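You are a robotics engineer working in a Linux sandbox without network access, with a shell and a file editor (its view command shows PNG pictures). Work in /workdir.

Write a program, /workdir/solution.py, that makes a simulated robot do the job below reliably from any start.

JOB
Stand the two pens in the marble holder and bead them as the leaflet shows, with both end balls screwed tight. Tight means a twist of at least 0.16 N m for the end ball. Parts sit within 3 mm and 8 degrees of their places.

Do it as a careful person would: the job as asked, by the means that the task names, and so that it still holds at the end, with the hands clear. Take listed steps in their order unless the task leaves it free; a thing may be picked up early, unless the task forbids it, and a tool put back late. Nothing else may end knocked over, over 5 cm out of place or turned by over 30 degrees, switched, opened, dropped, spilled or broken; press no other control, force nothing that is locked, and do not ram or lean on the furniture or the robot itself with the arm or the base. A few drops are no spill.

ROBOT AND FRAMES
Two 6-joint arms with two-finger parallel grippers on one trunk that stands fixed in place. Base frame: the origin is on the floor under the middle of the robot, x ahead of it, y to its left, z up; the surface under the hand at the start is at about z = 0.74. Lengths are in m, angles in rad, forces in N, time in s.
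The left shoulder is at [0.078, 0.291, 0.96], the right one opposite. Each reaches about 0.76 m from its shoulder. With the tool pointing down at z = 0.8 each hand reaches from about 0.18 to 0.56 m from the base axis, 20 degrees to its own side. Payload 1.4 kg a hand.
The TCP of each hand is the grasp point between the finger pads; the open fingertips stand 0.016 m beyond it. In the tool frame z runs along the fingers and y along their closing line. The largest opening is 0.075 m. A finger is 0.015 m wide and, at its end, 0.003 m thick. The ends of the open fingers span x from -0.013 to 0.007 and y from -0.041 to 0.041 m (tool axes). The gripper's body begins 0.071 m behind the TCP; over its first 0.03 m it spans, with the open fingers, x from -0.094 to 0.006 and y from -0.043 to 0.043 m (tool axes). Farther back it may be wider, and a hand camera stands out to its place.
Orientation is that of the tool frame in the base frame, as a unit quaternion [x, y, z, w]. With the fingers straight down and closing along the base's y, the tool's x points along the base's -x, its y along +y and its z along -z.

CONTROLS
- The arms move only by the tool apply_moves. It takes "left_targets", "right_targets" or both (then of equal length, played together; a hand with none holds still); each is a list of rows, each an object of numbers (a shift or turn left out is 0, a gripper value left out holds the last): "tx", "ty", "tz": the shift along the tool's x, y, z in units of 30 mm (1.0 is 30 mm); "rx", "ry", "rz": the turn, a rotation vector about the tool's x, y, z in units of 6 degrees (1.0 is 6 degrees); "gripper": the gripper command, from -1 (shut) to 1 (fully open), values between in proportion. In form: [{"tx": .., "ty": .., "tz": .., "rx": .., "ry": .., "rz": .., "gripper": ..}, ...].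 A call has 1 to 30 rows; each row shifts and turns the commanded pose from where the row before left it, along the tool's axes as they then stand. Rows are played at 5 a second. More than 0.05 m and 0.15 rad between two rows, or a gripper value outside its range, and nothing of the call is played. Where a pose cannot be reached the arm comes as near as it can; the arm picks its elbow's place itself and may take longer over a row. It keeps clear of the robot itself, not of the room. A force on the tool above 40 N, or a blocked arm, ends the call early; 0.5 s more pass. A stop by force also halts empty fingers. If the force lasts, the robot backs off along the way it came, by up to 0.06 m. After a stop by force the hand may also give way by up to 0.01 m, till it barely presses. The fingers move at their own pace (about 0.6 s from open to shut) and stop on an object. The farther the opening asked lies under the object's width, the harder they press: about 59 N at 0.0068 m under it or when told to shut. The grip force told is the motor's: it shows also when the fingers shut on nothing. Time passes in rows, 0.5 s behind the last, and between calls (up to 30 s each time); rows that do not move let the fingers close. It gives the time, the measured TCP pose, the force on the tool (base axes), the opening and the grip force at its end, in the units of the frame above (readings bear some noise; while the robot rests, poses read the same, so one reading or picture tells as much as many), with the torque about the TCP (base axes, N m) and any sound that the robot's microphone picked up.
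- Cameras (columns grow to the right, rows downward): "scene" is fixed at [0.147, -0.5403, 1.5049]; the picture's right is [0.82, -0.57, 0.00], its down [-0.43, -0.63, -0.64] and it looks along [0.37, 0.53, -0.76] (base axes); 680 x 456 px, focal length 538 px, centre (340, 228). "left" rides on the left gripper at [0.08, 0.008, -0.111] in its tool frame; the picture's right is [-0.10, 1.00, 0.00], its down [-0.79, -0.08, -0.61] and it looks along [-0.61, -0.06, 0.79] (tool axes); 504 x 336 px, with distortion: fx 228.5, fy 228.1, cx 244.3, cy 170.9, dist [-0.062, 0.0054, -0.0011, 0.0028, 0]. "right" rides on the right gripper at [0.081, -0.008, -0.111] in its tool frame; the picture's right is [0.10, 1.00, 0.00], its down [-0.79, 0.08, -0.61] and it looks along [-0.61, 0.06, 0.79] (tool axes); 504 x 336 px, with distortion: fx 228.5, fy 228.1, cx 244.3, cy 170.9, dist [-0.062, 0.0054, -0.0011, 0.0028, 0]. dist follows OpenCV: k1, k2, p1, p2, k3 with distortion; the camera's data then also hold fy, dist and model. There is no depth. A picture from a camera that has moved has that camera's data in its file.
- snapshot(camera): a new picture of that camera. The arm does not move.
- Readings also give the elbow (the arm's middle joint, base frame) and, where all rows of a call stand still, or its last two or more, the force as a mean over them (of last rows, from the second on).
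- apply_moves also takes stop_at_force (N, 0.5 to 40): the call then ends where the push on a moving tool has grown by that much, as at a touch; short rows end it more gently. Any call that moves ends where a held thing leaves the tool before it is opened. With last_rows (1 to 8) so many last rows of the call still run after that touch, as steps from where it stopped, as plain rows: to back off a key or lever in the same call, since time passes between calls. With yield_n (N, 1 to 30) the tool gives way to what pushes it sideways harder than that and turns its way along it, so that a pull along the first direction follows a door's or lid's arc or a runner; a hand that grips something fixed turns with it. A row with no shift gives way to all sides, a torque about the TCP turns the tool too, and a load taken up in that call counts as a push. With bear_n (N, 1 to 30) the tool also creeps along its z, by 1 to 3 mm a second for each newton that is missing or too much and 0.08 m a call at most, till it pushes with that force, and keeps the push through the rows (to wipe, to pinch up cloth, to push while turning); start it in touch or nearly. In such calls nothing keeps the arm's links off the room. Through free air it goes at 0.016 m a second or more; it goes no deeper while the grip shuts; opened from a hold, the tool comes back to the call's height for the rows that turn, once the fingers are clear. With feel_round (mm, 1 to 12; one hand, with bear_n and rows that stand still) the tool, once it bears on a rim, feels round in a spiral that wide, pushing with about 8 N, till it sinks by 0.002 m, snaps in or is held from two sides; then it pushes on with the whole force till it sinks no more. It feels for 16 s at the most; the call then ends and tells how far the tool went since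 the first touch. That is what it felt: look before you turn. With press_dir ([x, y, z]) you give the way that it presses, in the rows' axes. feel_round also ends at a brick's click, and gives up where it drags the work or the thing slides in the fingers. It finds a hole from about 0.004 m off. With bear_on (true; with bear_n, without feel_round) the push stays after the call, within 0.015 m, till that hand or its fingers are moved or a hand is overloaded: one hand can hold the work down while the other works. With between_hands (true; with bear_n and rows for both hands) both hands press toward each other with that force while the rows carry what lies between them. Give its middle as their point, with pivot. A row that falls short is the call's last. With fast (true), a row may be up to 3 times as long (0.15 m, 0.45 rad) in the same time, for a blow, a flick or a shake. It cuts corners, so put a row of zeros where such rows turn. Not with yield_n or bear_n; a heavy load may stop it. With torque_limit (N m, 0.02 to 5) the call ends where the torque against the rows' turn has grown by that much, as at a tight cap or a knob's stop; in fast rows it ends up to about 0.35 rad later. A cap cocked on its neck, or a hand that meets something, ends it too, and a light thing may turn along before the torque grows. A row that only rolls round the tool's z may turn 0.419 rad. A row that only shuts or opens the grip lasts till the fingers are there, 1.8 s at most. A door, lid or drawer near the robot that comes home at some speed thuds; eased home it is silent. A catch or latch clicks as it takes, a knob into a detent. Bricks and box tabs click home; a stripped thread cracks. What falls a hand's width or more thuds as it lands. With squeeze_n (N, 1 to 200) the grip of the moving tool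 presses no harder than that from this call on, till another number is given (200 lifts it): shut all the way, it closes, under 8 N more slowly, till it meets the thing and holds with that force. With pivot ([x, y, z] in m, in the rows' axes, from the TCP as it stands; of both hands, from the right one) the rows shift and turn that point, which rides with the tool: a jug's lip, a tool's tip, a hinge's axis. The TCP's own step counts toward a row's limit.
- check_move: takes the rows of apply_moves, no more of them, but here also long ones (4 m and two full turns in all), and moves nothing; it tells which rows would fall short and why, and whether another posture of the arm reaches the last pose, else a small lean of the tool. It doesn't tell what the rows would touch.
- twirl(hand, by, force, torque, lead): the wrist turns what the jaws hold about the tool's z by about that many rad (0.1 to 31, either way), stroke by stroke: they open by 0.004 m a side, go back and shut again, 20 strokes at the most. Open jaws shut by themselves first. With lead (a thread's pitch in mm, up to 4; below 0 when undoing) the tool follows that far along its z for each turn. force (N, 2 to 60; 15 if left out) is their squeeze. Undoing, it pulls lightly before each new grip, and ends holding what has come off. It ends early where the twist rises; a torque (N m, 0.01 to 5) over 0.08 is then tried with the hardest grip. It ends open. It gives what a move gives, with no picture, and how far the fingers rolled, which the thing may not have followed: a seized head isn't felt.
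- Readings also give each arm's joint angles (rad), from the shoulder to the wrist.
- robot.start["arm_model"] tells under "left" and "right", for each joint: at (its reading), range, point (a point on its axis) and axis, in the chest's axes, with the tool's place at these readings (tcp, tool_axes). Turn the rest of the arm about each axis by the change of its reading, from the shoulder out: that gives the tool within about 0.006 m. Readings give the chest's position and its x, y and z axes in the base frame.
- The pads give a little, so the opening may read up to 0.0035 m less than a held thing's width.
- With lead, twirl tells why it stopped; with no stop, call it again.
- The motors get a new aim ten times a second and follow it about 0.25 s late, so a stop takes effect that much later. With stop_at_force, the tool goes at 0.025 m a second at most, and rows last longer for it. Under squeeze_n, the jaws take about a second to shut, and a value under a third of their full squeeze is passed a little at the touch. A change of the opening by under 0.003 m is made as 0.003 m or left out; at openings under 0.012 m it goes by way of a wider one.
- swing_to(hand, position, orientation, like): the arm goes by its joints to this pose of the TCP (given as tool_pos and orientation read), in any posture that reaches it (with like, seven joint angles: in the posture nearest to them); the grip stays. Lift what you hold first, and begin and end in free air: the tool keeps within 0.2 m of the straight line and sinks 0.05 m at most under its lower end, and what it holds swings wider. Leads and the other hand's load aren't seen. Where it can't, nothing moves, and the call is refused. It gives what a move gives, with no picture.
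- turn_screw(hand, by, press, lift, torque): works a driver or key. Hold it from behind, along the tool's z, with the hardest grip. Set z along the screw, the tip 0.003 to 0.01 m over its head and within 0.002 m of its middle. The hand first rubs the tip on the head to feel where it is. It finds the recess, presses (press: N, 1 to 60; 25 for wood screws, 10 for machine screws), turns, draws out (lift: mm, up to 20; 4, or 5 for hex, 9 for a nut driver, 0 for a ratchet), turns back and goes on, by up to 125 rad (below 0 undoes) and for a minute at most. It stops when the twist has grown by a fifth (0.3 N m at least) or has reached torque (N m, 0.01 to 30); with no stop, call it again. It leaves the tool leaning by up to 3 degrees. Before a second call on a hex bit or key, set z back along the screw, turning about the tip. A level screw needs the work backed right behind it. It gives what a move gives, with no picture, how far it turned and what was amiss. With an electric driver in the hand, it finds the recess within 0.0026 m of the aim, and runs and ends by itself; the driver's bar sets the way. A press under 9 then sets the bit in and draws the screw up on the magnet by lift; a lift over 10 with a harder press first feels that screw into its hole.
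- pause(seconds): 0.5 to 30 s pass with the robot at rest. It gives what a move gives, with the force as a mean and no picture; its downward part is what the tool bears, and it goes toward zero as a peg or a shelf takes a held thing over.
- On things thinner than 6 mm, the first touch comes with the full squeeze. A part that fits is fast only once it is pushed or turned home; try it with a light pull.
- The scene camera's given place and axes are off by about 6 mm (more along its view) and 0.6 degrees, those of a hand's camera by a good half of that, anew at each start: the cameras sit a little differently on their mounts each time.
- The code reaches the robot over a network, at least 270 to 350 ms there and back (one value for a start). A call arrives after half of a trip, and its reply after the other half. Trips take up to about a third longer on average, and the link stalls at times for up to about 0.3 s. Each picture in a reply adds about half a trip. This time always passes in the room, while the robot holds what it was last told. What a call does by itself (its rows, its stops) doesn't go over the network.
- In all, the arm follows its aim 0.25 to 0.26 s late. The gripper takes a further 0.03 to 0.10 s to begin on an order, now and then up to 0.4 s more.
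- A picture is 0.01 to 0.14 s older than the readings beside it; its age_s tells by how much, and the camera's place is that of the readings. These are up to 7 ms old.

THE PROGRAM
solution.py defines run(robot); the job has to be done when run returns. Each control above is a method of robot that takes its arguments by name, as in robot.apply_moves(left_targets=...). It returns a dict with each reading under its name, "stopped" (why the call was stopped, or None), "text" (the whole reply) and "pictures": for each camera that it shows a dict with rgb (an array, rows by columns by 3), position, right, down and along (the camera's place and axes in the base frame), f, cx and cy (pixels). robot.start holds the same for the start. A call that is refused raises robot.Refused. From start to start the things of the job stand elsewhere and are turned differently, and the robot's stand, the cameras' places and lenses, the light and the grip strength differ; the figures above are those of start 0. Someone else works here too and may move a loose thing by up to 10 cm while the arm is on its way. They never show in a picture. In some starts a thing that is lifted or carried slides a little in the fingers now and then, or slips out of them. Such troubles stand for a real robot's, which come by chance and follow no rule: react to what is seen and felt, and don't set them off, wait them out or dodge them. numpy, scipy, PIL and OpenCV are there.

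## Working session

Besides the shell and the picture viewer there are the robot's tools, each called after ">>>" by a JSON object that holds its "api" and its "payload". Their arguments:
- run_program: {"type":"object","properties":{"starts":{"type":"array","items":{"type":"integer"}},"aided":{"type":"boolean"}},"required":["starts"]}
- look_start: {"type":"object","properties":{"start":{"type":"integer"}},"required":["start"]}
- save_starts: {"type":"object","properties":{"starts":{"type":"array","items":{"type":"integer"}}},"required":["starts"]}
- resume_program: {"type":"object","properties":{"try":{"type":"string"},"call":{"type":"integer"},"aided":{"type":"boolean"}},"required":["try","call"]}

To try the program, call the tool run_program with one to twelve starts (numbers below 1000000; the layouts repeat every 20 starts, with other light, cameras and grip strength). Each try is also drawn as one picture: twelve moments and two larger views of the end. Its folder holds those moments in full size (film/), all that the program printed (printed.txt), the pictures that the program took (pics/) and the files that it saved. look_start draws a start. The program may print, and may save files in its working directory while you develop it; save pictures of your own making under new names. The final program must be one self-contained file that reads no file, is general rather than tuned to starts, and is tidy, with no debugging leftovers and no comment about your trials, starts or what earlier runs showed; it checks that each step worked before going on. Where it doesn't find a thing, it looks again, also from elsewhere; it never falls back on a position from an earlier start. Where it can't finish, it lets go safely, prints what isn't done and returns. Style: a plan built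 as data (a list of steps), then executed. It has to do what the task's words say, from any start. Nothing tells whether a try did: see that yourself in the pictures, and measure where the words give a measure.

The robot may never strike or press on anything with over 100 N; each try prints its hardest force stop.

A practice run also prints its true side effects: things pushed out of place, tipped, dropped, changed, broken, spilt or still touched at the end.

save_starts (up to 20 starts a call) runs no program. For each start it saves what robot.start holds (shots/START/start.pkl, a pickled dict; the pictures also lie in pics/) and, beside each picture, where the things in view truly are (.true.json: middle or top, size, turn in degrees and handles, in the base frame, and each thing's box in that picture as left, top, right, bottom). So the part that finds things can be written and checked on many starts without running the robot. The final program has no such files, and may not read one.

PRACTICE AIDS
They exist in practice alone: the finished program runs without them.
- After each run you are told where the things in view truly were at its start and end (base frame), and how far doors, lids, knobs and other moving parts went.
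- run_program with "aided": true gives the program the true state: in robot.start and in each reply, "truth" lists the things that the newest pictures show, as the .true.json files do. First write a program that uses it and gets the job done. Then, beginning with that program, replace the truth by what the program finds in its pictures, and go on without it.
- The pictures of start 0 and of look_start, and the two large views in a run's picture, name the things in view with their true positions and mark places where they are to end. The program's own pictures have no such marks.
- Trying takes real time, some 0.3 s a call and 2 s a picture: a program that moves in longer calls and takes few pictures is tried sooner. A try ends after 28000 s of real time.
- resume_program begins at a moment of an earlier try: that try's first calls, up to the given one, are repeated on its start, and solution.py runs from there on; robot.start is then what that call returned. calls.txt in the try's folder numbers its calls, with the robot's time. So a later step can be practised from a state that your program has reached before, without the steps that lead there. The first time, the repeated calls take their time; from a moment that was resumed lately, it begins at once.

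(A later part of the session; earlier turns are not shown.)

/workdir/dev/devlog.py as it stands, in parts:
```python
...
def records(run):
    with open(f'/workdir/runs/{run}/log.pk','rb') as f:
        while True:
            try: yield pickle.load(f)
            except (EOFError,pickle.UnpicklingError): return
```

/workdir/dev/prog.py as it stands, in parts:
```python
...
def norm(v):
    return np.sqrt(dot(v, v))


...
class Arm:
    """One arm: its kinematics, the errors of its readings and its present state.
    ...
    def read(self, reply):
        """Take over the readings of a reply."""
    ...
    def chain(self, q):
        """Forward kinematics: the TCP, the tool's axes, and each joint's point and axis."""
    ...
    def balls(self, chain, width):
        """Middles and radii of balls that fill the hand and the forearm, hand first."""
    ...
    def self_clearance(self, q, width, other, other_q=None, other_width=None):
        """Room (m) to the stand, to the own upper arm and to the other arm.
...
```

```bash
cd /workdir; cat src/p6_look.py
```

```text
# ----------------------------------------------------------------------------------------------
# Looking
# ----------------------------------------------------------------------------------------------


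class Observer:
    """Takes pictures, and keeps the calibration and the scene up to date with them."""

    def __init__(self, robot):
        self.motion = Motion(robot)
        self.arms = self.motion.arms
        self.calibration = Calibration(self.arms)
        self.scene = Scene(self.calibration)
        self.planner = Planner(self.motion, self.scene)
        self.last_seen = HANDY

    def obstacles(self, *but):
        return self.scene.obstacles(*but) if self.scene.table else [UNKNOWN_TABLE]

    def go(self, arm, q, pace=FAST):
        self.motion.travel(arm, q, self.obstacles(), pace)

    def park(self, arm):
        q = posture(arm, *PARKED)
        if np.abs(q - arm.q).max() > 0.08:
            self.go(arm, q)

    def open_wide(self, arm):
        if arm.width < FULLY_OPEN - 0.005 and not len(arm.load):
            self.motion.grip(arm, FULLY_OPEN)

    def snap(self, arm):
        picture = self.motion.robot.snapshot(camera=arm.name)["pictures"][arm.name]
        arm.note_mount(picture)
        self.calibration.views.append(View(arm, self.motion.other(arm), picture))
        return self.calibration.views[-1]

    def look(self, arm, *but):
        """Take a picture and refine the calibration with the lying beads that it shows."""
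        view = self.snap(arm)
        for bead in self.scene.beads:
            if bead not in but:
                self.scene.sight(view, bead, 0.004)
        self.calibration.adjust()
        return view

    def look_at(self, target, distance, elevation=1.0, earlier=(), *but):
        """A picture of a place from above, from another side than the earlier pictures."""
        ways = [unit(view.eye - target) for view in earlier]
        for arm, q in self.planner.outlooks(target, distance, elevation, ways, self.scene.screens(*but)):
            self.park(self.motion.other(arm))
            path = self.motion.route(arm, q, self.obstacles())
            if path is not None:
                self.motion.follow(arm, path, FAST)
                self.open_wide(arm)
                return self.look(arm, *but)
        raise Trouble("no camera can be brought to look there")

    def survey(self):
        """Look over the table with both cameras, calibrate the arms and find what is there."""
        for arm in self.arms[::-1]:
            self.park(arm)
        views = []
        for arm in self.arms:
            own = []
            for pose in SURVEY:
                self.go(arm, posture(arm, *pose))
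                own.append(self.snap(arm))
            self.park(arm)
            views += own
        self.make_sense_of(views)

    def make_sense_of(self, views):
        scene, calibration = self.scene, self.calibration
        for arm in self.arms:
            own = [view for view in views if view.arm is arm]
            arm.error[:] = 0
            arm.error[LENS_SHIFT] = arm.expected_error[LENS_SHIFT] = fit_mount(own)
            for view in own:
                view.place()
            arm.table_tone += table_tone(own)
        scene.pens, calibration.marks = {}, []
        calibration.bootstrap(views)
        for _ in range(2):
            scene.beads, calibration.marks = [], []
            scene.find_holder(views)
            scene.find_furnishing(views)
            for name in PEN_TONES:
                if name not in scene.pens:
                    scene.find_pen(name, views)
            scene.find_beads(views, [name for name, kind in KINDS.items() for _ in range(kind.wanted)])
            miss = calibration.adjust(4)
        note("survey", miss, len(scene.beads))
        if miss > 1.5 or len(scene.beads) < 8:
            scene.table = None
            raise Trouble("the pictures of the table do not agree")

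    def tidy_up(self):
        for view in self.calibration.views:
            view.forget()

    def look_round(self, target, distance, count, *but):
        views = []
        for _ in range(count):
            views.append(self.look_at(target, distance, 1.0, views, *but))
        return views

    def search(self, near, find):
        """Look round a place, then over the whole table, till find(views, area) has success."""
        everywhere = np.stack(grid([0.3, 0.5], [-0.28, -0.06, 0.16, 0.34], [TABLE]), -1)
        for place in [near] + sorted(everywhere, key=lambda place: norm(place - near)):
            self.tidy_up()
            try:
                views = self.look_round(np.r_[place[:2], TABLE], 0.3, 3)
            except Trouble:
                continue
            if find(views, place[:2] + np.array([[-0.17], [0.17]])):
                return
        raise Trouble("it is nowhere to be seen")

    def check_holder(self):
        """Look where the holder is, keeping clear of wherever it may be. Tells if it has been moved."""
        scene, old = self.scene, self.scene.holder
        tall = any(pen.hole for pen in scene.pens.values())
        scene.keep_out = [Box(old.middle, (0.12, 0.09, 0.14 if tall else 0.02), old.axes, 0.02)
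                          if old else UNKNOWN_TABLE]
        try:
            pose = scene.track_holder([self.look_at(old.middle + HOLDER_HALF[2] * UP, 0.26)]) if old else None
            if pose is None:
                self.search(old.middle if old else HANDY, scene.find_holder)
            else:
                scene.set_holder(pose)
        finally:
            scene.keep_out = []
        return pose is None or norm(scene.holder.middle - old.middle) > 0.004

    def confirm(self, pen, camera):
        """Whether a pen is seen standing with its newest part, by this camera or else from elsewhere."""
        views = [self.snap(camera)]
        while True:
            shares = pen_tints(views[-1], pen, self.scene.screens(pen))
            note("confirm", views[-1].arm.name, shares)
            if shares[-1] > 0.6 and np.nanmean(shares) > 0.6:
                return True
            if len(views) == 4:
                return False
            if len(views) == 1:
                self.check_holder()
            views.append(self.look_at(pen.at(pen.stack_top()), 0.2, 0.4, views, pen))

    def locate_pen(self, name):
        """Look closely at a lying pen, and search for it if it is not where it was."""
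        scene = self.scene
        near = scene.pens[name].at(-0.02) if name in scene.pens else self.last_seen
        for _ in range(3):
            if name in scene.pens:
                near = scene.pens[name].at(-0.02)
                views = self.look_round(near, 0.22, 2)
                if scene.find_pen(name, views, near[:2] + np.array([[-0.08], [0.08]]), scene.pens.pop(name).axis):
                    return scene.pens[name]
            self.search(near, lambda views, area: scene.find_pen(name, views, area))
        raise Trouble(f"the {name} pen cannot be made out")

    def examine(self, bead):
        """Look closely at a lying bead for its place and its axis. False if it is not there."""
        scene, views, fit = self.scene, [], None
        bead.mark = scene.new_mark(bead.middle)
        for elevation in (1.15, 0.7, 1.3, 0.9):
            views.append(self.look_at(bead.middle, 0.18, elevation, views, bead))
            if scene.sight(views[-1], bead, 0.008) is not None:
                self.calibration.adjust()
            if len(views) - len(bead.mark.sightings) > 1:
                break
            fit = scene.fit_axis(bead, views) if len(bead.mark.sightings) > 1 else None
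            if fit and fit[2] > 0.02:
                break
        if not fit:
            return False
        bead.mark.sightings.clear()
        bead.mark, bead.axis = scene.new_mark(fit[0]), fit[1]
        for view in views:
            scene.sight(view, bead, 0.002)
        self.calibration.adjust()
        note("examined", bead.name, bead.middle, bead.axis, fit[2], len(views))
        return True

    def locate_bead(self, name):
        """A lying bead of this kind, closely looked at. It is searched for if need be."""
        scene, near, doubted = self.scene, self.last_seen, False

        def known():
            return [bead for bead in scene.beads if bead.name == name]

        def find(views, area):
            scene.find_beads(views, [name], area)
            return known()

        for _ in range(5):
            if not known():
                self.search(near, find)
                doubted = True
            bead = min(known(), key=lambda bead: norm(bead.middle - scene.holder.middle))
            if self.examine(bead):
                return bead
            scene.beads.remove(bead)
            scene.decoys += bead.boxes() * doubted
            near = near if doubted else bead.middle
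        raise Trouble(f"the {name} cannot be made out")
```

```bash
cd /workdir; cat src/p7_hands.py
```

```text
# ----------------------------------------------------------------------------------------------
# Handling
# ----------------------------------------------------------------------------------------------

GENTLE, FULL = 25, 200
GAP, TEST_PULL = 0.008, 0.02
TIGHT = 0.18

# Where to aim, one try after the other, beside the place that the pictures give: ahead and to the side.
NUDGES = [(0, 0), (0, 0), (1, 0), (-1, 0), (0, 1), (0, -1), (0, 0), (1.5, 0), (-1.5, 0)]


class Hands(Observer):
    """The skills: picking up, putting down, standing a pen, threading and screwing."""

    def __init__(self, robot):
        super().__init__(robot)
        self.held = self.grasp = self.origin = None

    def hold(self, thing, grasp):
        """Note what a hand holds now, as balls in its tool frame."""
        self.held, self.grasp = thing, grasp
        if isinstance(thing, Pen):
            along = np.linspace(PEN_TIP + 0.004, ROD_END, 14)[:, None] - PEN_GRIP
            grasp.arm.load = np.c_[grasp.spot + along * thing.axis @ grasp.axes, [0.006] * len(along)]
        else:
            grasp.arm.load = np.r_[grasp.spot, thing.kind.foot][None]

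    def held_pose(self):
        """Where the gripped spot is now, and the axis of the held thing."""
        tcp, axes = self.grasp.arm.pose()
        return tcp + axes @ self.grasp.spot, axes @ self.grasp.axes.T @ self.held.axis

    def release(self):
        self.last_seen = self.held_pose()[0]
        self.motion.grip(self.grasp.arm, self.grasp.opening)
        self.held, self.grasp.arm.load = None, np.zeros((0, 4))

    def still_held(self):
        width = 2 * ROD_RADIUS if isinstance(self.held, Pen) else self.held.kind.width
        return max(width - 0.006, 0.0012) < self.grasp.arm.width < width + 0.002

    def check_grip(self):
        """Raise if the thing is not between the fingers, or has slipped out."""
        if not self.still_held():
            name, arm = self.held.name, self.grasp.arm
            note("width", arm.width * 1e3)
            self.release()
            raise Trouble(f"the {arm.name} hand does not hold the {name}")

    def lift(self, arm, height):
        point = arm.pose()[0]
        self.motion.slide(arm, point + min(0.015, height) * UP, touch=25)
        self.motion.slide(arm, point + height * UP, pace=STEADY)

    def withdraw(self, arm):
        """Free a hand from close quarters: back along its fingers if they lie flat and are empty, else up."""
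        loaded = len(arm.load) > 0
        if not loaded and arm.squeeze > 5:
            self.motion.grip(arm, min(arm.width + 0.014, FULLY_OPEN))
        if arm.clearance(arm.q, arm.width, self.obstacles()) < 0.015:
            point, axes = arm.pose()
            way = -axes[:, 2] if axes[2, 2] > -0.55 and not loaded else UP
            steps = point + np.arange(0.01, 0.065, 0.01)[:, None] * way
            reachable = np.cumprod(arm.joints_for(steps, axes)[1] > 0.02).sum()
            if reachable:
                self.motion.slide(arm, steps[reachable - 1], touch=20)

    def descend(self, arm, point, axes, touch, pace=SLOW):
        """Go down to a pose, or till something is touched. Gives how far above it the tool ends."""
        self.motion.slide(arm, point, axes, pace, touch)
        return (arm.pose()[0] - point)[2]

    def reach_for(self, grasp, sighted):
        """Bring the open hand round a lying thing. sighted(view) gives the spot to grip, or None."""
        arm, motion, point = grasp.arm, self.motion, sighted(None)
        self.park(motion.other(arm))
        self.go(arm, arm.joints_for(grasp.tool_at(point) + HOVER * UP, grasp.axes)[0])
        motion.grip(arm, grasp.opening)
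        seen = 0
        for height in (HOVER, NEAR):
            motion.slide(arm, grasp.tool_at(point) + height * UP, grasp.axes)
            found = sighted(self.snap(arm))
            point, seen = (point, seen) if found is None else (found, seen + 1)
        if not seen:
            raise Trouble("the part is no longer where it was")
        motion.settle(arm, grasp.tool_at(point) + NEAR * UP, 0.001)
        if self.descend(arm, grasp.tool_at(point), grasp.axes, 12) > 0.003:
            raise Trouble("the fingers met something on the way down")
        motion.settle(arm, grasp.tool_at(point), 0.0008)
        tcp, axes = arm.pose()
        self.origin = axes, point
        return replace(grasp, axes=axes, spot=(point - tcp) @ axes * [1, 0, 1])

    def reach_for_bead(self, bead, grasp):
        def sighted(view):
            if view is None:
                return bead.middle
            if self.scene.sight(view, bead, 0.005) is None:
                return None
            self.calibration.adjust()
            ray = view.axes @ bead.mark.sightings[-1][1]
            return view.eye + ray * dot(ray, bead.middle - view.eye)

        return self.reach_for(grasp, sighted)

    def pick_bead(self, bead, grasp):
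        grasp = self.reach_for_bead(bead, grasp)
        for squeeze in (GENTLE, FULL):
            self.motion.grip(grasp.arm, 0, squeeze)
        self.scene.beads.remove(bead)
        self.hold(bead, grasp)
        self.lift(grasp.arm, HOVER)
        self.check_grip()
        note("picked", bead.name, grasp.arm.name, grasp.spot * 1e3, grasp.arm.width * 1e3)

    def pick_pen(self, pen, grasp):
        views = []

        def sighted(view):
            views.extend([view] if view else [])
            if view and self.scene.fit_pen(pen, views, 0.001) < 0.2:
                return None
            return pen.at(PEN_GRIP)

        grasp = self.reach_for(grasp, sighted)
        self.motion.grip(grasp.arm, 0, FULL)
        del self.scene.pens[pen.name]
        self.hold(pen, grasp)
        self.lift(grasp.arm, HOVER)
        self.check_grip()
        note("picked", pen.name, grasp.arm.name, grasp.spot * 1e3, grasp.arm.width * 1e3)

    def put_down(self, axes, place):
        """Set the held thing down, with the gripped spot at about this place."""
        arm, thing = self.grasp.arm, self.held
        point = place - axes @ self.grasp.spot
        self.park(self.motion.other(arm))
        self.go(arm, arm.joints_for(point + HOVER * UP, axes)[0], STEADY)
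        self.check_grip()
        self.motion.slide(arm, point + 0.008 * UP, axes)
        self.descend(arm, point - 0.002 * UP, axes, 5, CREEP)
        middle, axis = self.held_pose()
        self.release()
        self.lift(arm, HOVER)
        if isinstance(thing, Pen):
            self.scene.pens[thing.name] = Pen(thing.name, middle - PEN_GRIP * axis, axis)
        else:
            self.scene.add_bead(thing.name, middle)

    def shift_holder(self, shift):
        """Grip the holder across its width and draw it over the table to a new pose."""
        scene, arm = self.scene, shift.grasp.arm

        def sighted(view):
            pose = scene.track_holder([view]) if view else scene.holder_pose()
            return None if pose is None else np.r_[pose[:2], scene.holder.middle[2]]

        grasp = self.reach_for(shift.grasp, sighted)
        self.motion.grip(arm, 0, FULL)
        if abs(arm.width - 2 * HOLDER_HALF[1]) > 0.005:
            raise Trouble(f"the {arm.name} hand missed the holder")
        axes = turn((shift.pose - scene.holder_pose())[2] * UP) @ grasp.axes
        scene.set_holder(shift.pose)
        self.motion.slide(arm, scene.holder.middle - axes @ grasp.spot + 0.002 * UP, axes, CREEP)
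        self.motion.grip(arm, FULLY_OPEN)
        self.lift(arm, HOVER)

    def line_up(self, axes, point, cameras, offset, tolerance):
        """Where the tool has to be to have the held thing over its target, starting from a guess.

        offset(view) tells how far across the view the target lies from the thing, or gives None.
        """
        arm = self.grasp.arm
        for _ in range(3):
            self.motion.slide(arm, point, axes)
            self.motion.settle(arm, point, 0.0012)
            tcp, views = arm.pose()[0], [self.snap(camera) for camera in cameras]
            seen = [(sideways(view, self.held_pose()[0]), offset(view)) for view in views]
            seen = [(side, shift + dot(side, tcp - point)) for side, shift in seen if shift is not None]
            if not seen:
                raise Trouble("the target is not where it was")
            sides, shifts = map(np.array, zip(*seen))
            point = point + np.linalg.solve(sides.T @ sides + 0.02 * np.eye(3), sides.T @ shifts)
            note("line up", (point - tcp) * 1e3)
            if norm((point - tcp)[:2]) < tolerance:
                break
        return point

    def tries(self, axes, point, cameras, offset, step):
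        """Line the held thing up anew for each try, and give where to aim and how hard to touch."""
        ways = np.array([np.cross(axes[:, 1], UP), axes[:, 1] * [1, 1, 0]])
        for number, nudge in enumerate(NUDGES):
            point = self.line_up(axes, point, cameras, offset, step)
            yield point + step * (nudge @ ways), 7 + 0.7 * number

    def take_positions(self, target, axes, posts):
        """Bring the held thing high over its target and post the other hand. Gives the cameras to use."""
        arm, other = self.grasp.arm, self.motion.other(self.grasp.arm)
        self.park(other)
        self.go(arm, arm.joints_for(target - axes @ self.grasp.spot, axes)[0], STEADY)
        self.check_grip()
        for post in posts:
            path = self.motion.route(other, post, self.obstacles())
            if path is not None:
                self.motion.follow(other, path, FAST)
                self.open_wide(other)
                return [arm, other]
        note("NO POST")
        return [arm]

    def bring_pen_over(self, side):
        """Hold the pen upright over a hole, whichever way it has turned in the fingers."""
        arm, hole = self.grasp.arm, self.scene.hole(side)
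        for _ in range(3):
            attitudes = upright_attitudes(self.grasp.axes, self.held.axis)
            load, arm.load = arm.load, arm.load[:0]
            costs = self.planner.insertion_costs(arm, side, attitudes, self.grasp.spot)
            arm.load = load
            axes, posts = self.planner.watched(self.grasp, attitudes, costs, hole + (PEN_HANG + GAP) * UP,
                                              hole + 0.03 * UP, pen_rating)
            watch = self.take_positions(hole + (PEN_HANG + 0.03) * UP, axes, posts)
            axis, fit = fit_held_pen(self.snap(watch[-1]), self.held.name, *self.held_pose(), arm.pose()[1][:, 1])
            note("held pen", axis, fit)
            if fit < 0.2:
                raise Trouble(f"the {self.held.name} pen cannot be made out in the hand")
            self.hold(replace(self.held, axis=axis), replace(self.grasp, axes=arm.pose()[1]))
            if axis[2] > np.cos(0.05):
                return axes, watch
        raise Trouble(f"the {self.held.name} pen keeps turning in the fingers")

    def insert_pen(self, side):
        """Stand the held pen in a hole. Gives an arm whose camera has it in sight."""
        axes, watch = self.bring_pen_over(side)
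        scene, pen, grasp, arm, length = self.scene, self.held, self.grasp, self.grasp.arm, PEN_HANG

        def offset(view):
            spot, axis = self.held_pose()
            shift, fit = fit_lean(view, Pen(pen.name, spot - PEN_GRIP * axis, axis), PEN_TIP, [], 0.012)
            pose = scene.track_holder([view])
            note("pen", view.arm.name, shift * 1e3, fit)
            if pose is None or fit < 0.2:
                return None
            hole = np.r_[pose[:2], 0] + side * HOLE_OFFSET * level(pose[2])
            return dot(hole - spot + length * axis, sideways(view, spot)) - shift

        guess = scene.hole(side) + GAP * UP + length * pen.axis - axes @ grasp.spot
        for point, touch in self.tries(axes, guess, watch[1:], offset, 0.003):
            self.motion.settle(arm, point, 0.001)
            short = self.descend(arm, point - (GAP + HOLDER_TOP - STANDING - PEN_TIP) * pen.axis, axes, touch + 3)
            note("inserted", short * 1e3, arm.force)
            self.check_grip()
            if short < 0.015:
                break
            self.lift(arm, point[2] - arm.pose()[0][2])
        else:
            raise Trouble(f"the {pen.name} pen does not go into its hole")
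        self.release()
        scene.pens[pen.name] = Pen(pen.name, pen.middle, pen.axis, side)
        scene.set_holder(scene.holder_pose())
        self.motion.slide(arm, arm.pose()[0] - 0.035 * axes[:, 2])
        return watch[-1]

    def slip_on(self, pen):
        """Lower the held bead or end ball onto a pen's rod. Gives an arm whose camera has it in sight."""
        scene, name, grasp, arm = self.scene, self.held.name, self.grasp, self.grasp.arm
        attitudes = upright_attitudes(grasp.axes, self.held.axis)
        costs = self.planner.threading_costs(arm, pen, name, attitudes, grasp.spot)
        above = pen.at(ROD_END) + (KINDS[name].foot + GAP) * UP
        axes, posts = self.planner.watched(grasp, attitudes, costs, above, above - 0.025 * UP, bead_rating)
        watch = self.take_positions(above + 0.02 * UP, axes, posts)

        def offset(view):
            middle = fit_bead(view, name, *self.held_pose(), 0.004, arm)
            held = Box(self.held_pose()[0], (0, 0, 0), radius=0.8 * KINDS[name].foot)
            shift, fit = fit_lean(view, pen, ROD_END, scene.screens(pen) + [held], 0.007)
            note("rod", view.arm.name, shift * 1e3, fit)
            note("tints", pen_tints(view, pen, scene.screens(pen) + [held]))
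            if middle is None or fit < 0.2 or (pen_tints(view, pen, scene.screens(pen) + [held]) < 0.4).all():
                return None
            return dot(pen.at(ROD_END) - middle, sideways(view, middle)) + shift

        for point, touch in self.tries(axes, above - axes @ grasp.spot, watch, offset, 0.0015):
            self.motion.settle(arm, point - 0.005 * UP)
            note("before", (arm.pose()[0] - point) * 1e3)
            depth = pen.lowering(name) + 0.003 * (name == "end ball")
            short = self.descend(arm, point - (GAP + depth) * UP, axes, touch)
            note("lowered", short * 1e3, arm.force, (arm.pose()[0] - point) * 1e3)
            self.check_grip()
            if self.ball_has_caught(pen, watch) if name == "end ball" else short < depth - 0.007:
                break
        else:
            raise Trouble(f"the {name} does not go onto the rod")
        self.release()
        pen.beads.append(name)
        self.lift(arm, max(above[2] + 0.02 - arm.pose()[0][2], 0.03))
        return watch[-1]

    def ball_has_caught(self, pen, cameras):
        """Pull lightly at the held end ball. If it has caught on the thread, the pen comes up with it."""
        arm = self.grasp.arm
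        low, axes = arm.pose()
        self.motion.slide(arm, low + TEST_PULL * UP)
        raised = replace(pen, middle=pen.middle + (arm.pose()[0] - low)[2] * UP)
        screens = self.scene.screens(pen) + [Box(self.held_pose()[0], (0, 0, 0), radius=0.008)]
        lead = 0
        for view in map(self.snap, cameras):
            lead += np.nansum(pen_tints(view, raised, screens) - pen_tints(view, pen, screens))
            note("pull", view.arm.name, pen_tints(view, raised, screens), pen_tints(view, pen, screens))
        if lead > 0:
            self.descend(arm, low, axes, 7)
        return lead > 0

    def sight_ball(self, ball, arm):
        """Tie the calibration to an end ball on its pen, as this arm's camera sees it now."""
        view = self.snap(arm)
        found = fit_bead(view, ball.name, ball.middle, UP, 0.006)
        if found is not None:
            ball.mark.sightings.append((view, view.ray_to(found), 0.2))
            self.calibration.adjust()
        return found is not None

    def survey_ball(self, pen, plan, place):
        """Look at a pen's end ball from along the stroke, ending above the stroke's beginning."""
        ball, arm, seen = Bead("end ball", self.scene.new_mark(place)), plan.turner, 0
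        for heading in plan.headings[[-1, len(plan.headings) // 2, 0]]:
            axes = attitude(heading, plan.pitch)
            self.go(arm, arm.joints_for(ball.middle - axes @ BALL_SPOT + 0.028 * UP, axes)[0])
            seen += self.sight_ball(ball, arm)
        if seen < 2:
            raise Trouble(f"the {pen.name} pen's end ball is not where it was")
        note("ball at", ball.middle * 1e3, (ball.middle - place) * 1e3)
        return ball

    def hold_barrel(self, pen, plan, ball):
        grasp, arm, motion = plan.hold, plan.hold.arm, self.motion
        along = barrel_grip(np.arccos(-grasp.axes[2, 2]))
        leaning = replace(pen, axis=unit(ball.middle - self.scene.hole(pen.hole)))
        leaning.middle = ball.middle - pen.seats()[-1] * leaning.axis
        point = grasp.tool_at(leaning.at(along))
        self.go(arm, arm.joints_for(point - 0.045 * grasp.axes[:, 2], grasp.axes)[0])
        motion.grip(arm, grasp.opening)
        motion.slide(arm, point - 0.02 * grasp.axes[:, 2], grasp.axes)
        view = self.snap(arm)
        shift, fit = fit_lean(view, leaning, along, [self.scene.holder], 0.006)
        note("barrel", shift * 1e3, fit)
        if fit < 0.2:
            raise Trouble(f"the {pen.name} pen is not where it was")
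        point = point + shift * sideways(view, pen.middle)
        motion.slide(arm, point, grasp.axes, touch=12)
        motion.settle(arm, point)
        motion.grip(arm, 0, FULL)
        note("holding", arm.width * 1e3, arm.force)
        if abs(arm.width - 2 * BARREL_RADIUS) > 0.0025:
            raise Trouble(f"the {arm.name} hand missed the {pen.name} pen's barrel")

    def stroke(self, plan, middle, heading, pace, twist=None):
        """Swing the turning hand round the ball's axis to a heading. Tells if a twist stopped it."""
        arm, centre = plan.turner, plan.headings.mean()
        now = centre + heading_of(arm.pose()[1][:, 1] @ turn((centre + np.pi / 2) * UP))
        axes = attitude(np.linspace(now, heading, int(abs(heading - now) / 0.08) + 2), plan.pitch)
        path = arm.joints_for(middle - axes @ BALL_SPOT, axes)[0]
        return self.motion.follow(arm, path[1:], pace, start=path[0], torque_limit=twist)

    def screw_down(self, pen, plan):
        """Hold a pen's barrel and turn its end ball, stroke by stroke, till it is tight."""
        arm, motion, (first, last) = plan.turner, self.motion, plan.headings[[0, -1]]
        self.park(plan.hold.arm)
        ball = self.survey_ball(pen, plan, pen.at(pen.seats()[-1]))
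        self.hold_barrel(pen, plan, ball)
        motion.grip(arm, BALL_OPENING)
        top = self.survey_ball(pen, plan, ball.middle).middle
        axes = attitude(first, plan.pitch)
        motion.slide(arm, top - axes @ BALL_SPOT, axes, touch=12)
        stops, seat, enough = 0, pen.seats()[-1], max(pen.turns, THREAD_TURNS) + 2
        while stops < 3:
            middle = top - (seat - pen.seats()[-1]) * UP
            motion.settle(arm, middle - axes @ BALL_SPOT, 0.0008)
            motion.grip(arm, 0, FULL)
            if abs(arm.width - KINDS["end ball"].width + 0.001) > 0.003:
                raise Trouble(f"the {arm.name} hand missed the {pen.name} pen's end ball")
            width, begun = arm.width, arm.pose()[1]
            stopped = self.stroke(plan, middle, last, STEADY, TIGHT)
            pen.turns += norm(turn_vector(arm.pose()[1] @ begun.T)) / (2 * np.pi)
            note("stroke", pen.turns, stopped, width * 1e3, arm.width * 1e3, arm.force, arm.torque[2], plan.hold.arm.width * 1e3)
            stops = stops + 1 if stopped else 0
            motion.grip(arm, BALL_OPENING)
            if pen.turns > enough:
                raise Trouble(f"the {pen.name} pen's end ball does not get tight")
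            self.stroke(plan, middle, first, FAST)
        if pen.turns < THREAD_TURNS - 1:
            raise Trouble(f"the {pen.name} pen's end ball sticks before it is home")
        self.lift(arm, 0.03)
        self.withdraw(plan.hold.arm)
```

```bash
cd /workdir; cat src/p8_job.py; cat dev/shim.py dev/build.py dev/ck.py
```

```text
# ----------------------------------------------------------------------------------------------
# The job
# ----------------------------------------------------------------------------------------------

ATTEMPTS = 6
LEFT, RIGHT = 1, -1


class Job(Hands):
    """The steps of the plan. Each can be begun anew after trouble, and goes on from where it had got to."""

    def __init__(self, robot):
        super().__init__(robot)
        self.holder_shifted = False

    def place_holder(self):
        """Leave the holder where it is, unless the hands could not screw the balls on there."""
        self.check_holder()
        self.bring_holder_in_reach()

    def bring_holder_in_reach(self):
        if self.holder_shifted or np.isfinite(self.planner.screwing_cost(self.scene.holder_pose())):
            return
        self.put_back()
        shift = self.planner.holder_shift()
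        note("shift", shift and (shift.pose - self.scene.holder_pose(), shift.cost))
        if shift:
            self.shift_holder(shift)
            self.holder_shifted = True
            self.check_holder()

    def clear_the_way(self):
        """Move the parts that the hands could no longer get at once the pens stand."""
        with self.scene.finished(self.scene.holder_pose()):
            barred = [bead for bead in self.scene.beads if bead.name not in SPARES
                      and not any(self.planner.table_grasps(arm, bead, bead.middle) for arm in self.arms)]
            threading = [self.planner.threading_pitches(self.scene.pens["gold"], bead.name) for bead in barred]
        for bead, costs in zip(barred, threading):
            transfer = self.examine(bead) and self.planner.transfer(bead, costs)
            note("barred", bead.name, bool(transfer))
            if transfer:
                self.move_bead(bead, *transfer)

    def hole_on(self, side):
        """The hole that is on the robot's left or right, or the one that is still free."""
        taken = [pen.hole for pen in self.scene.pens.values() if pen.hole]
        return -taken[0] if taken else side * (1 if self.scene.holder.axes[1, 0] > 0 else -1)

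    def stand(self, name, side):
        camera = self.arms[0]
        if name not in self.scene.pens or not self.scene.pens[name].hole:
            if not self.held:
                pen = self.locate_pen(name)
                grasp = self.planner.pen_grasp(pen, self.hole_on(side))
                if not grasp:
                    raise Trouble(f"the {name} pen is out of reach")
                self.pick_pen(pen, grasp)
            camera = self.insert_pen(self.hole_on(side))
        if not self.confirm(self.scene.pens[name], camera):
            del self.scene.pens[name]
            raise Trouble(f"the {name} pen does not stand in the holder")

    def move_bead(self, bead, pick, put, place):
        self.pick_bead(bead, pick)
        self.put_down(put.axes, place)

    def fetch(self, name, pen):
        """Pick up a bead so that it can be threaded, setting it down elsewhere first if need be."""
        threading = self.planner.threading_pitches(pen, name)
        for _ in range(4):
            bead = self.locate_bead(name)
            grasp = self.planner.bead_grasp(bead, bead.middle, threading) if bead.axis[2] > 0.99 else None
            if grasp:
                return self.pick_bead(bead, grasp)
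            transfer = self.planner.transfer(bead, threading)
            if not transfer:
                raise Trouble(f"the {name} is out of reach")
            self.move_bead(bead, *transfer)
        raise Trouble(f"the {name} will not stand upright")

    def thread(self, pen_name, name, place):
        """Put a bead or end ball on a pen, on top of as many others as its place says."""
        pen, camera = self.scene.pens[pen_name], self.arms[0]
        if len(pen.beads) == place:
            if not self.held:
                self.fetch(name, pen)
            camera = self.slip_on(pen)
        if not self.confirm(pen, camera):
            pen.beads.pop()
            raise Trouble(f"the {name} is not on the {pen_name} pen")

    def tighten(self, pen_name):
        pen = self.scene.pens[pen_name]
        self.check_holder()
        plan = self.planner.screwing(pen)
        if not plan:
            raise Trouble(f"the hands cannot both get at the {pen_name} pen")
        self.screw_down(pen, plan)
        if not self.confirm(pen, plan.turner):
            raise Trouble(f"the {pen_name} pen does not look as it should")

    def free_hands(self):
        """Draw both hands out of close quarters, the upper one first, and see if they still hold a part."""
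        self.motion.call("pause", seconds=0.5)
        if self.held and not self.still_held():
            self.release()
        for arm in sorted(self.arms, key=lambda arm: -arm.pose()[0][2]):
            self.withdraw(arm)

    def put_back(self):
        if self.held:
            self.put_down(*self.origin)

    def recover(self):
        """Get ready for another attempt. A part stays in the hand only if the holder was the trouble."""
        for arm in self.arms:
            self.planner.shunned[arm].append(arm.q)
        self.free_hands()
        if self.scene.table:
            if not self.check_holder():
                self.put_back()
            self.bring_holder_in_reach()

    def attempt(self, action, arguments):
        """Carry out a step, with further attempts after trouble. Tells whether it is done."""
        self.planner.shunned = {arm: [] for arm in self.arms}
        for number in range(ATTEMPTS):
            self.tidy_up()
            note("STEP", action.__name__, *arguments)
            try:
                if number:
                    self.recover()
                action(self, *arguments)
                return True
            except Trouble as trouble:
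                print(f"Trouble: {trouble}.")
        return False

    def stand_clear(self):
        """Put back whatever is held and take both hands away, as far as that can safely be done."""
        for action, *arguments in ([self.free_hands], [self.put_back], *([self.park, arm] for arm in self.arms)):
            try:
                action(*arguments)
            except Trouble as trouble:
                print(f"Trouble: {trouble}.")


BEADS = {"gold": ("pink round", "white disc", "green melon", "white disc", "pink round"),
         "purple": ("teal round", "yellow hexagon", "brown barrel", "orange hexagon")}
SPARES = ("red hexagon", "blue round", "black disc")
PLAN = [
    ("find the parts", Job.survey),
    ("have the holder within reach", Job.place_holder),
    ("move parts that the pens would bar", Job.clear_the_way),
    ("stand the gold pen in the holder", Job.stand, "gold", LEFT),
    ("stand the purple pen in the holder", Job.stand, "purple", RIGHT),
    *((f"thread a {bead} on the {pen} pen", Job.thread, pen, bead, place)
      for pen, beads in BEADS.items() for place, bead in enumerate(beads)),
    ("set an end ball on the gold pen", Job.thread, "gold", "end ball", len(BEADS["gold"])),
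    ("screw the gold pen's end ball tight", Job.tighten, "gold"),
    ("set an end ball on the purple pen", Job.thread, "purple", "end ball", len(BEADS["purple"])),
    ("screw the purple pen's end ball tight", Job.tighten, "purple"),
]


def run(robot):
    job, done = Job(robot), 0
    try:
        for _, action, *arguments in PLAN:
            if not job.attempt(action, arguments):
                break
            done += 1
    finally:
        job.stand_clear()
        if done < len(PLAN):
            print("Not done: " + "; ".join(step[0] for step in PLAN[done:]) + ".")
        else:
            print("Both pens stand beaded in the holder, with their end balls tight.")
"runs the built program with a log of all calls, its notes saved, and a checkpoint before each step"
import sys; sys.path[:0]=['/workdir/dev']
import numpy as np, time, traceback, pickle, glob
import prog
from devlog import Logged
def fmt(w):
    if isinstance(w,(float,np.floating)): return '%.3g'%w
    if isinstance(w,np.ndarray): return '['+' '.join('%.4g'%round(float(x),3 if np.abs(w).max()<1.01 else 1) for x in w.ravel())+']'
    return str(w)
def run(robot,resume=None,last=99,hook=None,cases=True):
    r=Logged(robot); f=open('notes.txt','w'); t0=time.process_time()
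    def note(*w): f.write('%d %.0f '%(r.n,r.clock)+' '.join(map(fmt,w))+'\n'); f.flush()
    prog.note=note
    prog.print=lambda *a:(print(*[str(x)[:90] for x in a]),note('PRINT',*[str(x)[:110] for x in a]))
    attempt=prog.Job.attempt; plan=list(prog.PLAN); first=0
    if resume:
        first=resume[1]; job,r.n=pickle.load(open('/workdir/runs/%s/step%02d.pk'%resume,'rb')); job.motion.robot=r
        prog.Job.__new__=lambda cls,*a:job
        prog.Job.__init__=lambda *a:None
    prog.PLAN[:]=plan[first:last+1]; count=[first]
    def wrapped(s,action,arguments):
        s.tidy_up(); s.motion.robot=None; pickle.dump((s,r.n),open('step%02d.pk'%count[0],'wb')); s.motion.robot=r
        note('CHECKPOINT',count[0],'cpu %.0f'%(time.process_time()-t0)); count[0]+=1
        if hook: hook(s,count[0]-1)
        return attempt(s,action,arguments)
    prog.Job.attempt=wrapped
    snap=prog.Job.snap
    def snapped(s,arm):
        v=snap(s,arm); who=sys._getframe(1)
        while who.f_code.co_name.startswith('<'): who=who.f_back
        if cases and who.f_code.co_name not in('survey','look','reach_for'):
            class P(pickle.Pickler):
                def persistent_id(p,o): return 0 if (isinstance(o,prog.View) and o is not v) or o is r else None
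            P(open('case%04d.pk'%r.n,'wb')).dump(dict(job=s,view=v,who=who.f_code.co_name,step=plan[count[0]-1][2:],truth=r.truth))
        return v
    prog.Job.snap=snapped
    try: prog.run(r)
    except Exception: open('error.txt','w').write(traceback.format_exc()); print(traceback.format_exc()[-250:])
    note('END cpu %.0f'%(time.process_time()-t0))
import glob
def source(): return ''.join(open(f).read() for f in sorted(glob.glob('/workdir/src/p*.py')))
def module():
    import sys,importlib
    s=source(); p='/workdir/dev/prog.py'
    try: same=open(p).read()==s
    except OSError: same=False
    if not same: open(p,'w').write(s)
    return importlib.import_module('prog')
from sv import *
import prog
from shim import fmt
prog.note=lambda *w:print('  ',*map(fmt,w))
def checkpoint(run,step):
    run=os.path.basename(glob.glob('/workdir/runs/'+run+'*')[0])
    return pickle.load(open(f'/workdir/runs/{run}/step{step:02d}.pk','rb'))
from replay import Replay,End
def replaying(run,step):
    "the job at a checkpoint, with a robot that replays the log from there"
    run=os.path.basename(glob.glob('/workdir/runs/'+run+'*')[0]); job,n=checkpoint(run,step)
    first=int(open(f'/workdir/runs/{run}/notes.txt').readline().split()[0]); r=Replay(run)
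    for _ in range(n-first): next(r.it)
    r.n=n; job.motion.robot=r
    return job,r
def do(job,step):
    _,action,*a=PLAN[step]
    try: action(job,*a)
    except End as e: print('END',e)
    except Trouble as e: print('TROUBLE',e)
```

```bash
cd /workdir/dev; ls ../runs | tail -8; cat tr.py; for r in 045_start100 045_start106 045_start111; do echo == $r; grep -n -B6 "cannot reach\|out of reach" ../runs/$r/notes.txt | cut -c1-170 | tail -40; done
```

```text
043_start9
044_start9
045_start100
045_start101
045_start105
045_start106
045_start111
045_start118
"tr.py run [lines before]: the notes before each printed trouble"
import sys,glob
n=int(sys.argv[2]) if len(sys.argv)>2 else 4
for f in sorted(glob.glob('/workdir/runs/'+sys.argv[1]+'*/notes.txt')):
    L=open(f).read().splitlines(); print('==',f.split('/')[-2],L[-1]); last=None; step=''
    for i,l in enumerate(L):
        if ' STEP ' in l: step=l.split('STEP ')[1]
        if 'PRINT Trouble' in l:
            key=(step,l.split('PRINT')[1])
            if key!=last:
                print(' -',step)
                for x in [x for x in L[:i] if 'CHECKPOINT' not in x and ' STEP ' not in x and 'PRINT' not in x][-n:] if n else []: print('     ',x[:130])
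            print('   ',l[:100]); last=key
== 045_start100
465-719 1217 stroke 5.03 False 13.3 13.3 [-6.5 3.6 -3] 0.04 10
466-724 1234 stroke 5.39 False 13.7 13.7 [-4 1.6 -1.1] 0.01 10
467-729 1250 stroke 5.75 False 13.3 13.3 [-5.6 1.9 -2.1] 0.06 10
468-735 1269 stroke 6.11 False 13.3 13.3 [9.2 -3.6 4.7] 0.16 10
469-741 1286 stopped stopped in row 29 (left hand): the torque grew by the amount asked; the commanded pose is now the measured one
470-741 1286 stroke 6.41 True 13.7 13.3 [7.8 -2.1 2.6] -0.13 10
471:743 1292 PRINT Trouble: the left arm cannot reach along the line.
--
610-969 1647 stroke 1.52 False 13.7 13.7 [-8.3 2.1 -3.6] 0.06 10
611-973 1662 stroke 1.82 False 13.3 13.3 [-6.4 2.5 -2.4] 0.04 10
612-977 1677 stroke 2.13 False 13.3 13.3 [-3.9 0.7 -2.7] 0.06 10
613-983 1694 stroke 2.43 False 13.3 13.3 [-7.6 1.8 -3.3] 0.05 10
614-989 1711 stroke 2.74 False 13.3 13.3 [5.1 -1.8 1.2] 0.1 10
615-995 1729 stroke 3.04 False 13.7 13.7 [3.6 -1.8 1.4] 0.07 10
616:997 1734 PRINT Trouble: the left arm cannot reach along the line.
== 045_start106
494-878 1638 stroke 2.33 False 13.3 13.3 [-4.7 0.2 0.1] 0.08 10.2
495-882 1652 stroke 2.57 False 13.6 13.6 [1 -3.4 -1.3] 0.09 10.2
496-887 1666 stroke 2.8 False 13.6 13.6 [-2.1 -1.6 0.5] 0.08 10.2
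497-892 1682 stroke 3.03 False 13.6 13.6 [-4.4 -0.7 0] 0.05 10.2
498-897 1698 stroke 3.26 False 13.3 13.3 [-0.5 -2.6 -0.4] 0.1 10.2
499-902 1713 stroke 3.49 False 13.3 13.3 [7.2 -4.5 -0.1] 0.08 10.2
500:904 1718 PRINT Trouble: the left arm cannot reach along the line.
== 045_start111
501-802 1397 stroke 2.86 False 13.7 13.7 [8.5 -2.9 2.6] 0.03 10.3
502-807 1412 stroke 3.18 False 13.5 13.5 [-6 2.4 -3.1] 0.04 10.3
503-812 1427 stroke 3.5 False 13.5 13.5 [-3.1 0 -0.1] 0.01 10.3
504-817 1441 stroke 3.81 False 13.7 13.5 [-5.8 1.8 0.1] 0.03 10.1
505-822 1457 stroke 4.13 False 13.7 13.7 [8 -1.8 0.8] 0.01 10.1
506-827 1473 stroke 4.45 False 13.7 13.7 [5.2 -3 3.1] 0.07 10.1
507:830 1480 PRINT Trouble: the left arm cannot reach along the line.
--
566-968 1749 bead end ball right 1 0.716 0.969 [1.3 -1.3 0.6]
567-970 1752 bead end ball right 1 0.66 1 [0.5 0.8 1.3]
568-970 1752 ball at [531.1 -46.8 913.2] [1 -0.8 -0.3]
569-974 1760 barrel 0.134 0.624
570-976 1764 holding 10.1 [-0.4 0.1 1]
571-978 1769 stopped None
572:978 1769 PRINT Trouble: the right arm stopped: out of reach.
--
578-993 1794 bead end ball right 1 0.651 1 [2.5 2.2 3.8]
579-993 1794 ball at [528.3 -49.1 913.5] [-2 -3.7 -0]
580-997 1803 barrel 0.629 0.622
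581-999 1806 holding 10.1 [-1.2 1.2 0.7]
582-1002 1811 bead end ball right 1 0.653 1 [0.9 2 0.7]
583-1003 1813 stopped None
584:1003 1813 PRINT Trouble: the right arm stopped: out of reach.
```

```bash
cd /workdir/dev; cat t30.py; cat replay.py; cat devlog.py; cat sv.py | head -40
```

```text
import sys,numpy as np
from devlog import records
run=sys.argv[1]; a,b=int(sys.argv[2]),int(sys.argv[3])
first=int(open(f'/workdir/runs/{run}/notes.txt').readline().split()[0])
for i,(n,k,r) in enumerate(records(run)):
    if a<=i+first<=b:
        if isinstance(r,str): print(i+first,n,r); continue
        rows=k.get('left_targets') or k.get('right_targets') or []
        print(i+first,n,k.get('camera',''),len(rows),{x:y for x,y in k.items() if 'targets' not in x},r.get('clock'),r.get('stopped'),[np.round(r.get(s+'_wrist_force',[0]),1).tolist() for s in('left','right')])
        if len(sys.argv)>4 and 'truth' in r:
            for t in r['truth']:
                if any(w in t['name'] for w in sys.argv[4].split(',')): print('     ',{x:y for x,y in t.items() if x in('name','middle','turn_degrees','turn')})
"a robot that replays a log; raises End when the calls part from it"
from devlog import records
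class End(BaseException): pass
class Replay:
    class Refused(Exception): pass
    def __init__(s,run,strict=True):
        s.it=records(run); s.start=next(s.it)[2]; s.n=0; s.truth=s.start.get('truth'); s.strict=strict; s.last=s.start
    def __getattr__(s,name):
        def f(**k):
            try: n,kk,r=next(s.it)
            except StopIteration: raise End('log ended')
            s.n+=1
            if n!=name or sorted(k)!=sorted(kk) or (name=='snapshot' and k!=kk): raise End(f'call {s.n}: {name} {list(k)} against {n} {list(kk)}')
            if isinstance(r,str): raise s.Refused(r)
            if 'truth' in r: s.truth=r['truth']
            return r
        return f
import pickle,os
class Logged:
    "records every call for offline replay"
    def __init__(s,robot):
        s._r=robot; s.start=robot.start; s.Refused=robot.Refused; s._f=open('log.pk','wb'); s.n=0; s.clock=0; s.last=robot.start; s.truth=robot.start.get('truth'); s._put(('start',{},robot.start))
    def _put(s,x): pickle.dump(x,s._f); s._f.flush()
    def __getattr__(s,name):
        def f(**k):
            s.n+=1
            try: r=getattr(s._r,name)(**k)
            except s._r.Refused as e: s._put((name,k,str(e))); raise
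            s._put((name,k,r))
            s.clock=r.get('clock',s.clock)
            if 'truth' in r: s.truth=r['truth']
            return r
        return f
def records(run):
    with open(f'/workdir/runs/{run}/log.pk','rb') as f:
        while True:
            try: yield pickle.load(f)
            except (EOFError,pickle.UnpicklingError): return
import sys; sys.path[:0]=['/workdir/dev']
import build; build.module()
from prog import *
from devlog import records
from mont import mont
import glob,os,pickle,time
np.set_printoptions(precision=2,suppress=True,linewidth=170)
RUNS=sorted((os.path.basename(d) for d in glob.glob('/workdir/runs/029*')+glob.glob('/workdir/runs/030*')))
NAMES=['holder','gold','pink','white','melon','white','pink','purple','teal','yellow','barrel','orange','ball','ball']
def load(run):
    V=[]; T={}
    for n,k,r in records(run):
        if n=='start': A={c:Arm(c,r) for c in('left','right')}
        if n=='apply_moves':
            for a in A.values(): a.read(r)
        if n=='snapshot': a=A[k['camera']]; p=r['pictures'][a.name]; a.note_mount(p); V.append(View(a,A['left' if a.name=='right' else 'right'],p)); V[-1].pic=p
        for t in r.get('truth',[]): T[(t['name'],*np.round(t['centre'],2))]=t
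    for v in V: v.place()
    return list(A.values()),V,list(T.values())
def boot(run,frompic=False):
    A,V,T=load(run); C=Calibration(A); C.views=V
    if frompic:
        for v in V:
            p=v.pic; L=np.stack([p[k] for k in('right','down','along')],-1); m,Lm=v.arm.mount_read; ax=Rotation.from_matrix(L@Lm.T).as_matrix(); v.q=v.arm.solve(p['position']-ax@m,ax)[0]
    for a in A:
        vs=[v for v in V if v.arm is a]; a.error[LENS_SHIFT]=a.expected_error[LENS_SHIFT]=fit_mount(vs); [v.place() for v in vs]; a.table_tone=table_tone(vs)
    e=C.bootstrap(V)
    return A,V,T,C,e
def beads(T): return [t for t in T if t['name'].endswith(('bead','ball')) and t['centre'][1]>-.42]
def align(P,X):
    "planar rigid map of estimates P onto truth X"
    R=np.eye(2); t=np.zeros(2)
    for th in(.04,.02,.008,.005):
        Q=P[:,:2]@R.T+t; D=norm(Q[:,None]-X[:,:2]); j=D.argmin(0); ok=D.min(0)<th
        if ok.sum()<3: break
        a=P[j[ok],:2]; b=X[ok,:2]; H=(a-a.mean(0)).T@(b-b.mean(0)); an=np.arctan2(H[0,1]-H[1,0],H[0,0]+H[1,1]); R=turn([0,0,an])[:2,:2]; t=b.mean(0)-R@a.mean(0)
    R3=turn([0,0,np.arctan2(R[1,0],R[0,0])]); return R3,np.r_[t,0]
def label(run,T):
    "kind names for truth things, by the order in the start's truth list"
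    import json
```

```bash
cd /workdir/dev; cat > t45.py <<'E'
from ck import *
run,a,b,side=sys.argv[1],int(sys.argv[2]),int(sys.argv[3]),sys.argv[4]
first=int(open(f'/workdir/runs/{run}/notes.txt').readline().split()[0])
for i,(n,k,r) in enumerate(records(run)):
    if n=='start': A=Arm(side,r); print('lim',A.low,A.high); i0=0
    if a<=i+first<=b and not isinstance(r,str) and n=='apply_moves':
        A.read(r); rows=k.get(side+'_targets')
        print(i+first,len(rows) if rows else '-',A.q.round(3),np.round(np.minimum(A.q-A.low,A.high-A.q).min(),3),(A.chain(A.q)[0]*1e3).round(1),round(A.width*1e3,1),(r['stopped'] or '')[:30], [l for l in r['text'].split('\n') if 'reach' in l][:1])
E
head -1 ../runs/045_start100/notes.txt; python3 t45.py 045_start100 728 744 left; python3 t45.py 045_start111 972 978 right;  python3 t45.py 045_start111 999 1003 right
```

```text
0 0 CHECKPOINT 0 cpu 0
lim [-2.58 -1.54  0.03 -1.54  0.03 -2.06] [3.02 2.06 3.05 1.54 3.11 2.06]
728 30 [ 0.51  0.89  0.8   1.25  1.12 -1.01] 0.288 [478.7  21.3 919. ] 13.3  []
729 4 [ 0.5   0.99  0.61  1.43  1.06 -1.25] 0.109 [478.   20.3 919.4] 13.3  []
730 1 [ 0.5   1.    0.59  1.45  1.05 -1.26] 0.082 [475.1  20.1 919.6] 27.4  []
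731 21 [0.69 0.98 0.61 1.43 2.02 1.1 ] 0.107 [466.7  15.3 919.7] 27.4  []
732 1 [0.69 0.99 0.61 1.42 2.02 1.1 ] 0.112 [466.8  15.  917.4] 27.4  []
733 1 [0.69 0.98 0.62 1.42 2.02 1.1 ] 0.115 [466.9  14.9 917.1] 13.3  []
734 30 [ 0.51  0.88  0.82  1.23  1.12 -0.99] 0.306 [478.1  20.8 918. ] 13.3  []
735 4 [ 0.5   0.99  0.61  1.42  1.06 -1.25] 0.113 [478.1  20.  918.3] 13.3  []
736 1 [ 0.5   1.    0.61  1.43  1.05 -1.25] 0.104 [476.2  19.5 916. ] 27.4  []
737 21 [0.69 1.   0.58 1.45 2.02 1.1 ] 0.088 [465.9  15.4 917.8] 27.4  []
738 1 [0.69 1.   0.58 1.45 2.02 1.09] 0.084 [465.9  15.3 918.1] 27.4  []
739 1 [0.69 1.01 0.57 1.45 2.02 1.09] 0.084 [467.   14.6 917.2] 27.4  []
740 1 [0.69 1.01 0.57 1.45 2.02 1.09] 0.087 [466.8  14.8 916.6] 13.7  []
741 30 [ 0.52  0.86  0.85  1.17  1.18 -0.81] 0.363 [478.5  20.3 917.5] 13.3 stopped in row 29 (left hand): []
742 1 [ 0.52  0.85  0.87  1.17  1.18 -0.81] 0.371 [477.9  20.6 916.8] 27.4  []
743 17 [0.69 1.02 0.56 1.48 2.03 1.11] 0.055 [463.8  19.  915.3] 27.4  []
lim [-2.58 -1.54  0.03 -1.54  0.03 -2.06] [3.02 2.06 3.05 1.54 3.11 2.06]
972 - [ 0.43  0.94  0.59  1.22  1.21 -0.77] 0.315 [535.5 -46.6 953. ] 75.0  []
973 - [ 0.43  0.94  0.59  1.22  1.21 -0.77] 0.315 [535.5 -46.6 952.9] 75.0  []
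975 - [ 0.43  0.94  0.59  1.22  1.21 -0.77] 0.315 [535.6 -46.7 952.9] 75.0  []
976 - [ 0.43  0.94  0.59  1.22  1.21 -0.77] 0.315 [535.6 -46.7 952.9] 75.0  []
977 1 [ 0.43  0.94  0.58  1.23  1.21 -0.77] 0.307 [534.8 -46.8 951.5] 27.2  []
978 17 [0.58 0.85 0.71 1.17 1.99 0.8 ] 0.366 [525.5 -43.2 965.5] 27.2  ['right hand out of reach, approached as far as the arm can: row 16 (row 16: the arm would meet the other arm; short by 0.004 m and 0.0 rad)']
lim [-2.58 -1.54  0.03 -1.54  0.03 -2.06] [3.02 2.06 3.05 1.54 3.11 2.06]
999 - [ 0.43  0.91  0.65  1.2   1.22 -0.77] 0.34 [532.  -48.8 952.3] 74.9  []
1000 1 [ 0.43  0.9   0.66  1.19  1.21 -0.77] 0.345 [531.4 -49.4 951.6] 27.0  []
1001 17 [0.57 0.89 0.68 1.17 1.99 0.81] 0.367 [530.3 -41.8 955.4] 27.0  []
1003 8 [0.57 0.87 0.73 1.13 1.97 0.77] 0.406 [530.7 -41.2 953.6] 27.0  ['right hand out of reach, approached as far as the arm can: row 1 (row 1: the arm would meet the other arm; short by 0.001 m and 0.07 rad)']
```

```bash
cd /workdir/dev; cat > t46.py <<'E'
from ck import *
"all replies in which the robot told of a self-collision or reach problem, with my clearance"
for d in sorted(glob.glob('/workdir/runs/04[0-9]*/log.pk')):
    run=d.split('/')[-2]
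    A=None
    for i,(n,k,r) in enumerate(records(run)):
        if n=='start': 
            A=[Arm(c,r) for c in('left','right')]
        if isinstance(r,str) or n!='apply_moves': continue
        for a in A: a.read(r)
        if 'out of reach' in r['text']:
            a=A['right_targets' in k]; o=A[a is A[0]]
            print(run,i,a.name,[l for l in r['text'].split('\n') if 'reach' in l][0][60:160])
            m,ra=a.balls(a.chain(a.q),a.width); t,rt=o.balls(o.chain(o.q),o.width)
            g=norm(m[:,None]-t)-ra[:,None]-rt; j=np.unravel_index(np.argmin(g[36:,36:]),g[36:,36:].shape)
            print('   gap as read',round(g[36:,36:].min()*1e3,1),j,'fingers',round(g.min()*1e3,1),np.unravel_index(np.argmin(g),g.shape),'self',round(a.self_clearance(a.q,a.width,o)*1e3,1))
E
python3 t46.py
```

```text
Traceback (most recent call last):
  File "/workdir/dev/t46.py", line 8, in <module>
    A=[Arm(c,r) for c in('left','right')]
       ~~~^^^^^
  File "/workdir/dev/prog.py", line 165, in __init__
    self.note_mount(start["pictures"][name])
                    ~~~~~~~~~~~~~~~~~^^^^^^
KeyError: 'left'
```

```bash
cd /workdir/dev; sed -i "s/A=\[Arm(c,r) for c in('left','right')\]/A=[Arm(c,dict(r,arm_model=S0['arm_model'],pictures=S0['pictures'])) for c in('left','right')]/; s/^for d in sorted/S0=next(records('045_start100'))[2]\nfor d in sorted/" t46.py; python3 t46.py
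```

```text
045_start105 447 left w 12 (row 12: the arm would meet the robot's body; short by 0.006 m and 0.017 rad)
   gap as read 103.5 (np.int64(14), np.int64(17)) fingers 98.7 (np.int64(17), np.int64(23)) self 26.7
045_start105 469 left w 12 (row 12: the arm would meet the robot's body; short by 0.012 m and 0.017 rad)
   gap as read 111.2 (np.int64(14), np.int64(17)) fingers 90.1 (np.int64(17), np.int64(18)) self 19.8
045_start105 514 left w 15 (row 15: the arm would meet the robot's body; short by 0.01 m and 0.052 rad)
   gap as read 106.5 (np.int64(14), np.int64(17)) fingers 93.3 (np.int64(17), np.int64(18)) self 17.7
045_start111 978 right ow 16 (row 16: the arm would meet the other arm; short by 0.004 m and 0.0 rad)
   gap as read 55.2 (np.int64(13), np.int64(10)) fingers 36.6 (np.int64(18), np.int64(35)) self 34.6
045_start111 1003 right ow 1 (row 1: the arm would meet the other arm; short by 0.001 m and 0.07 rad)
   gap as read 36.1 (np.int64(13), np.int64(14)) fingers 31.0 (np.int64(0), np.int64(17)) self 28.1
```

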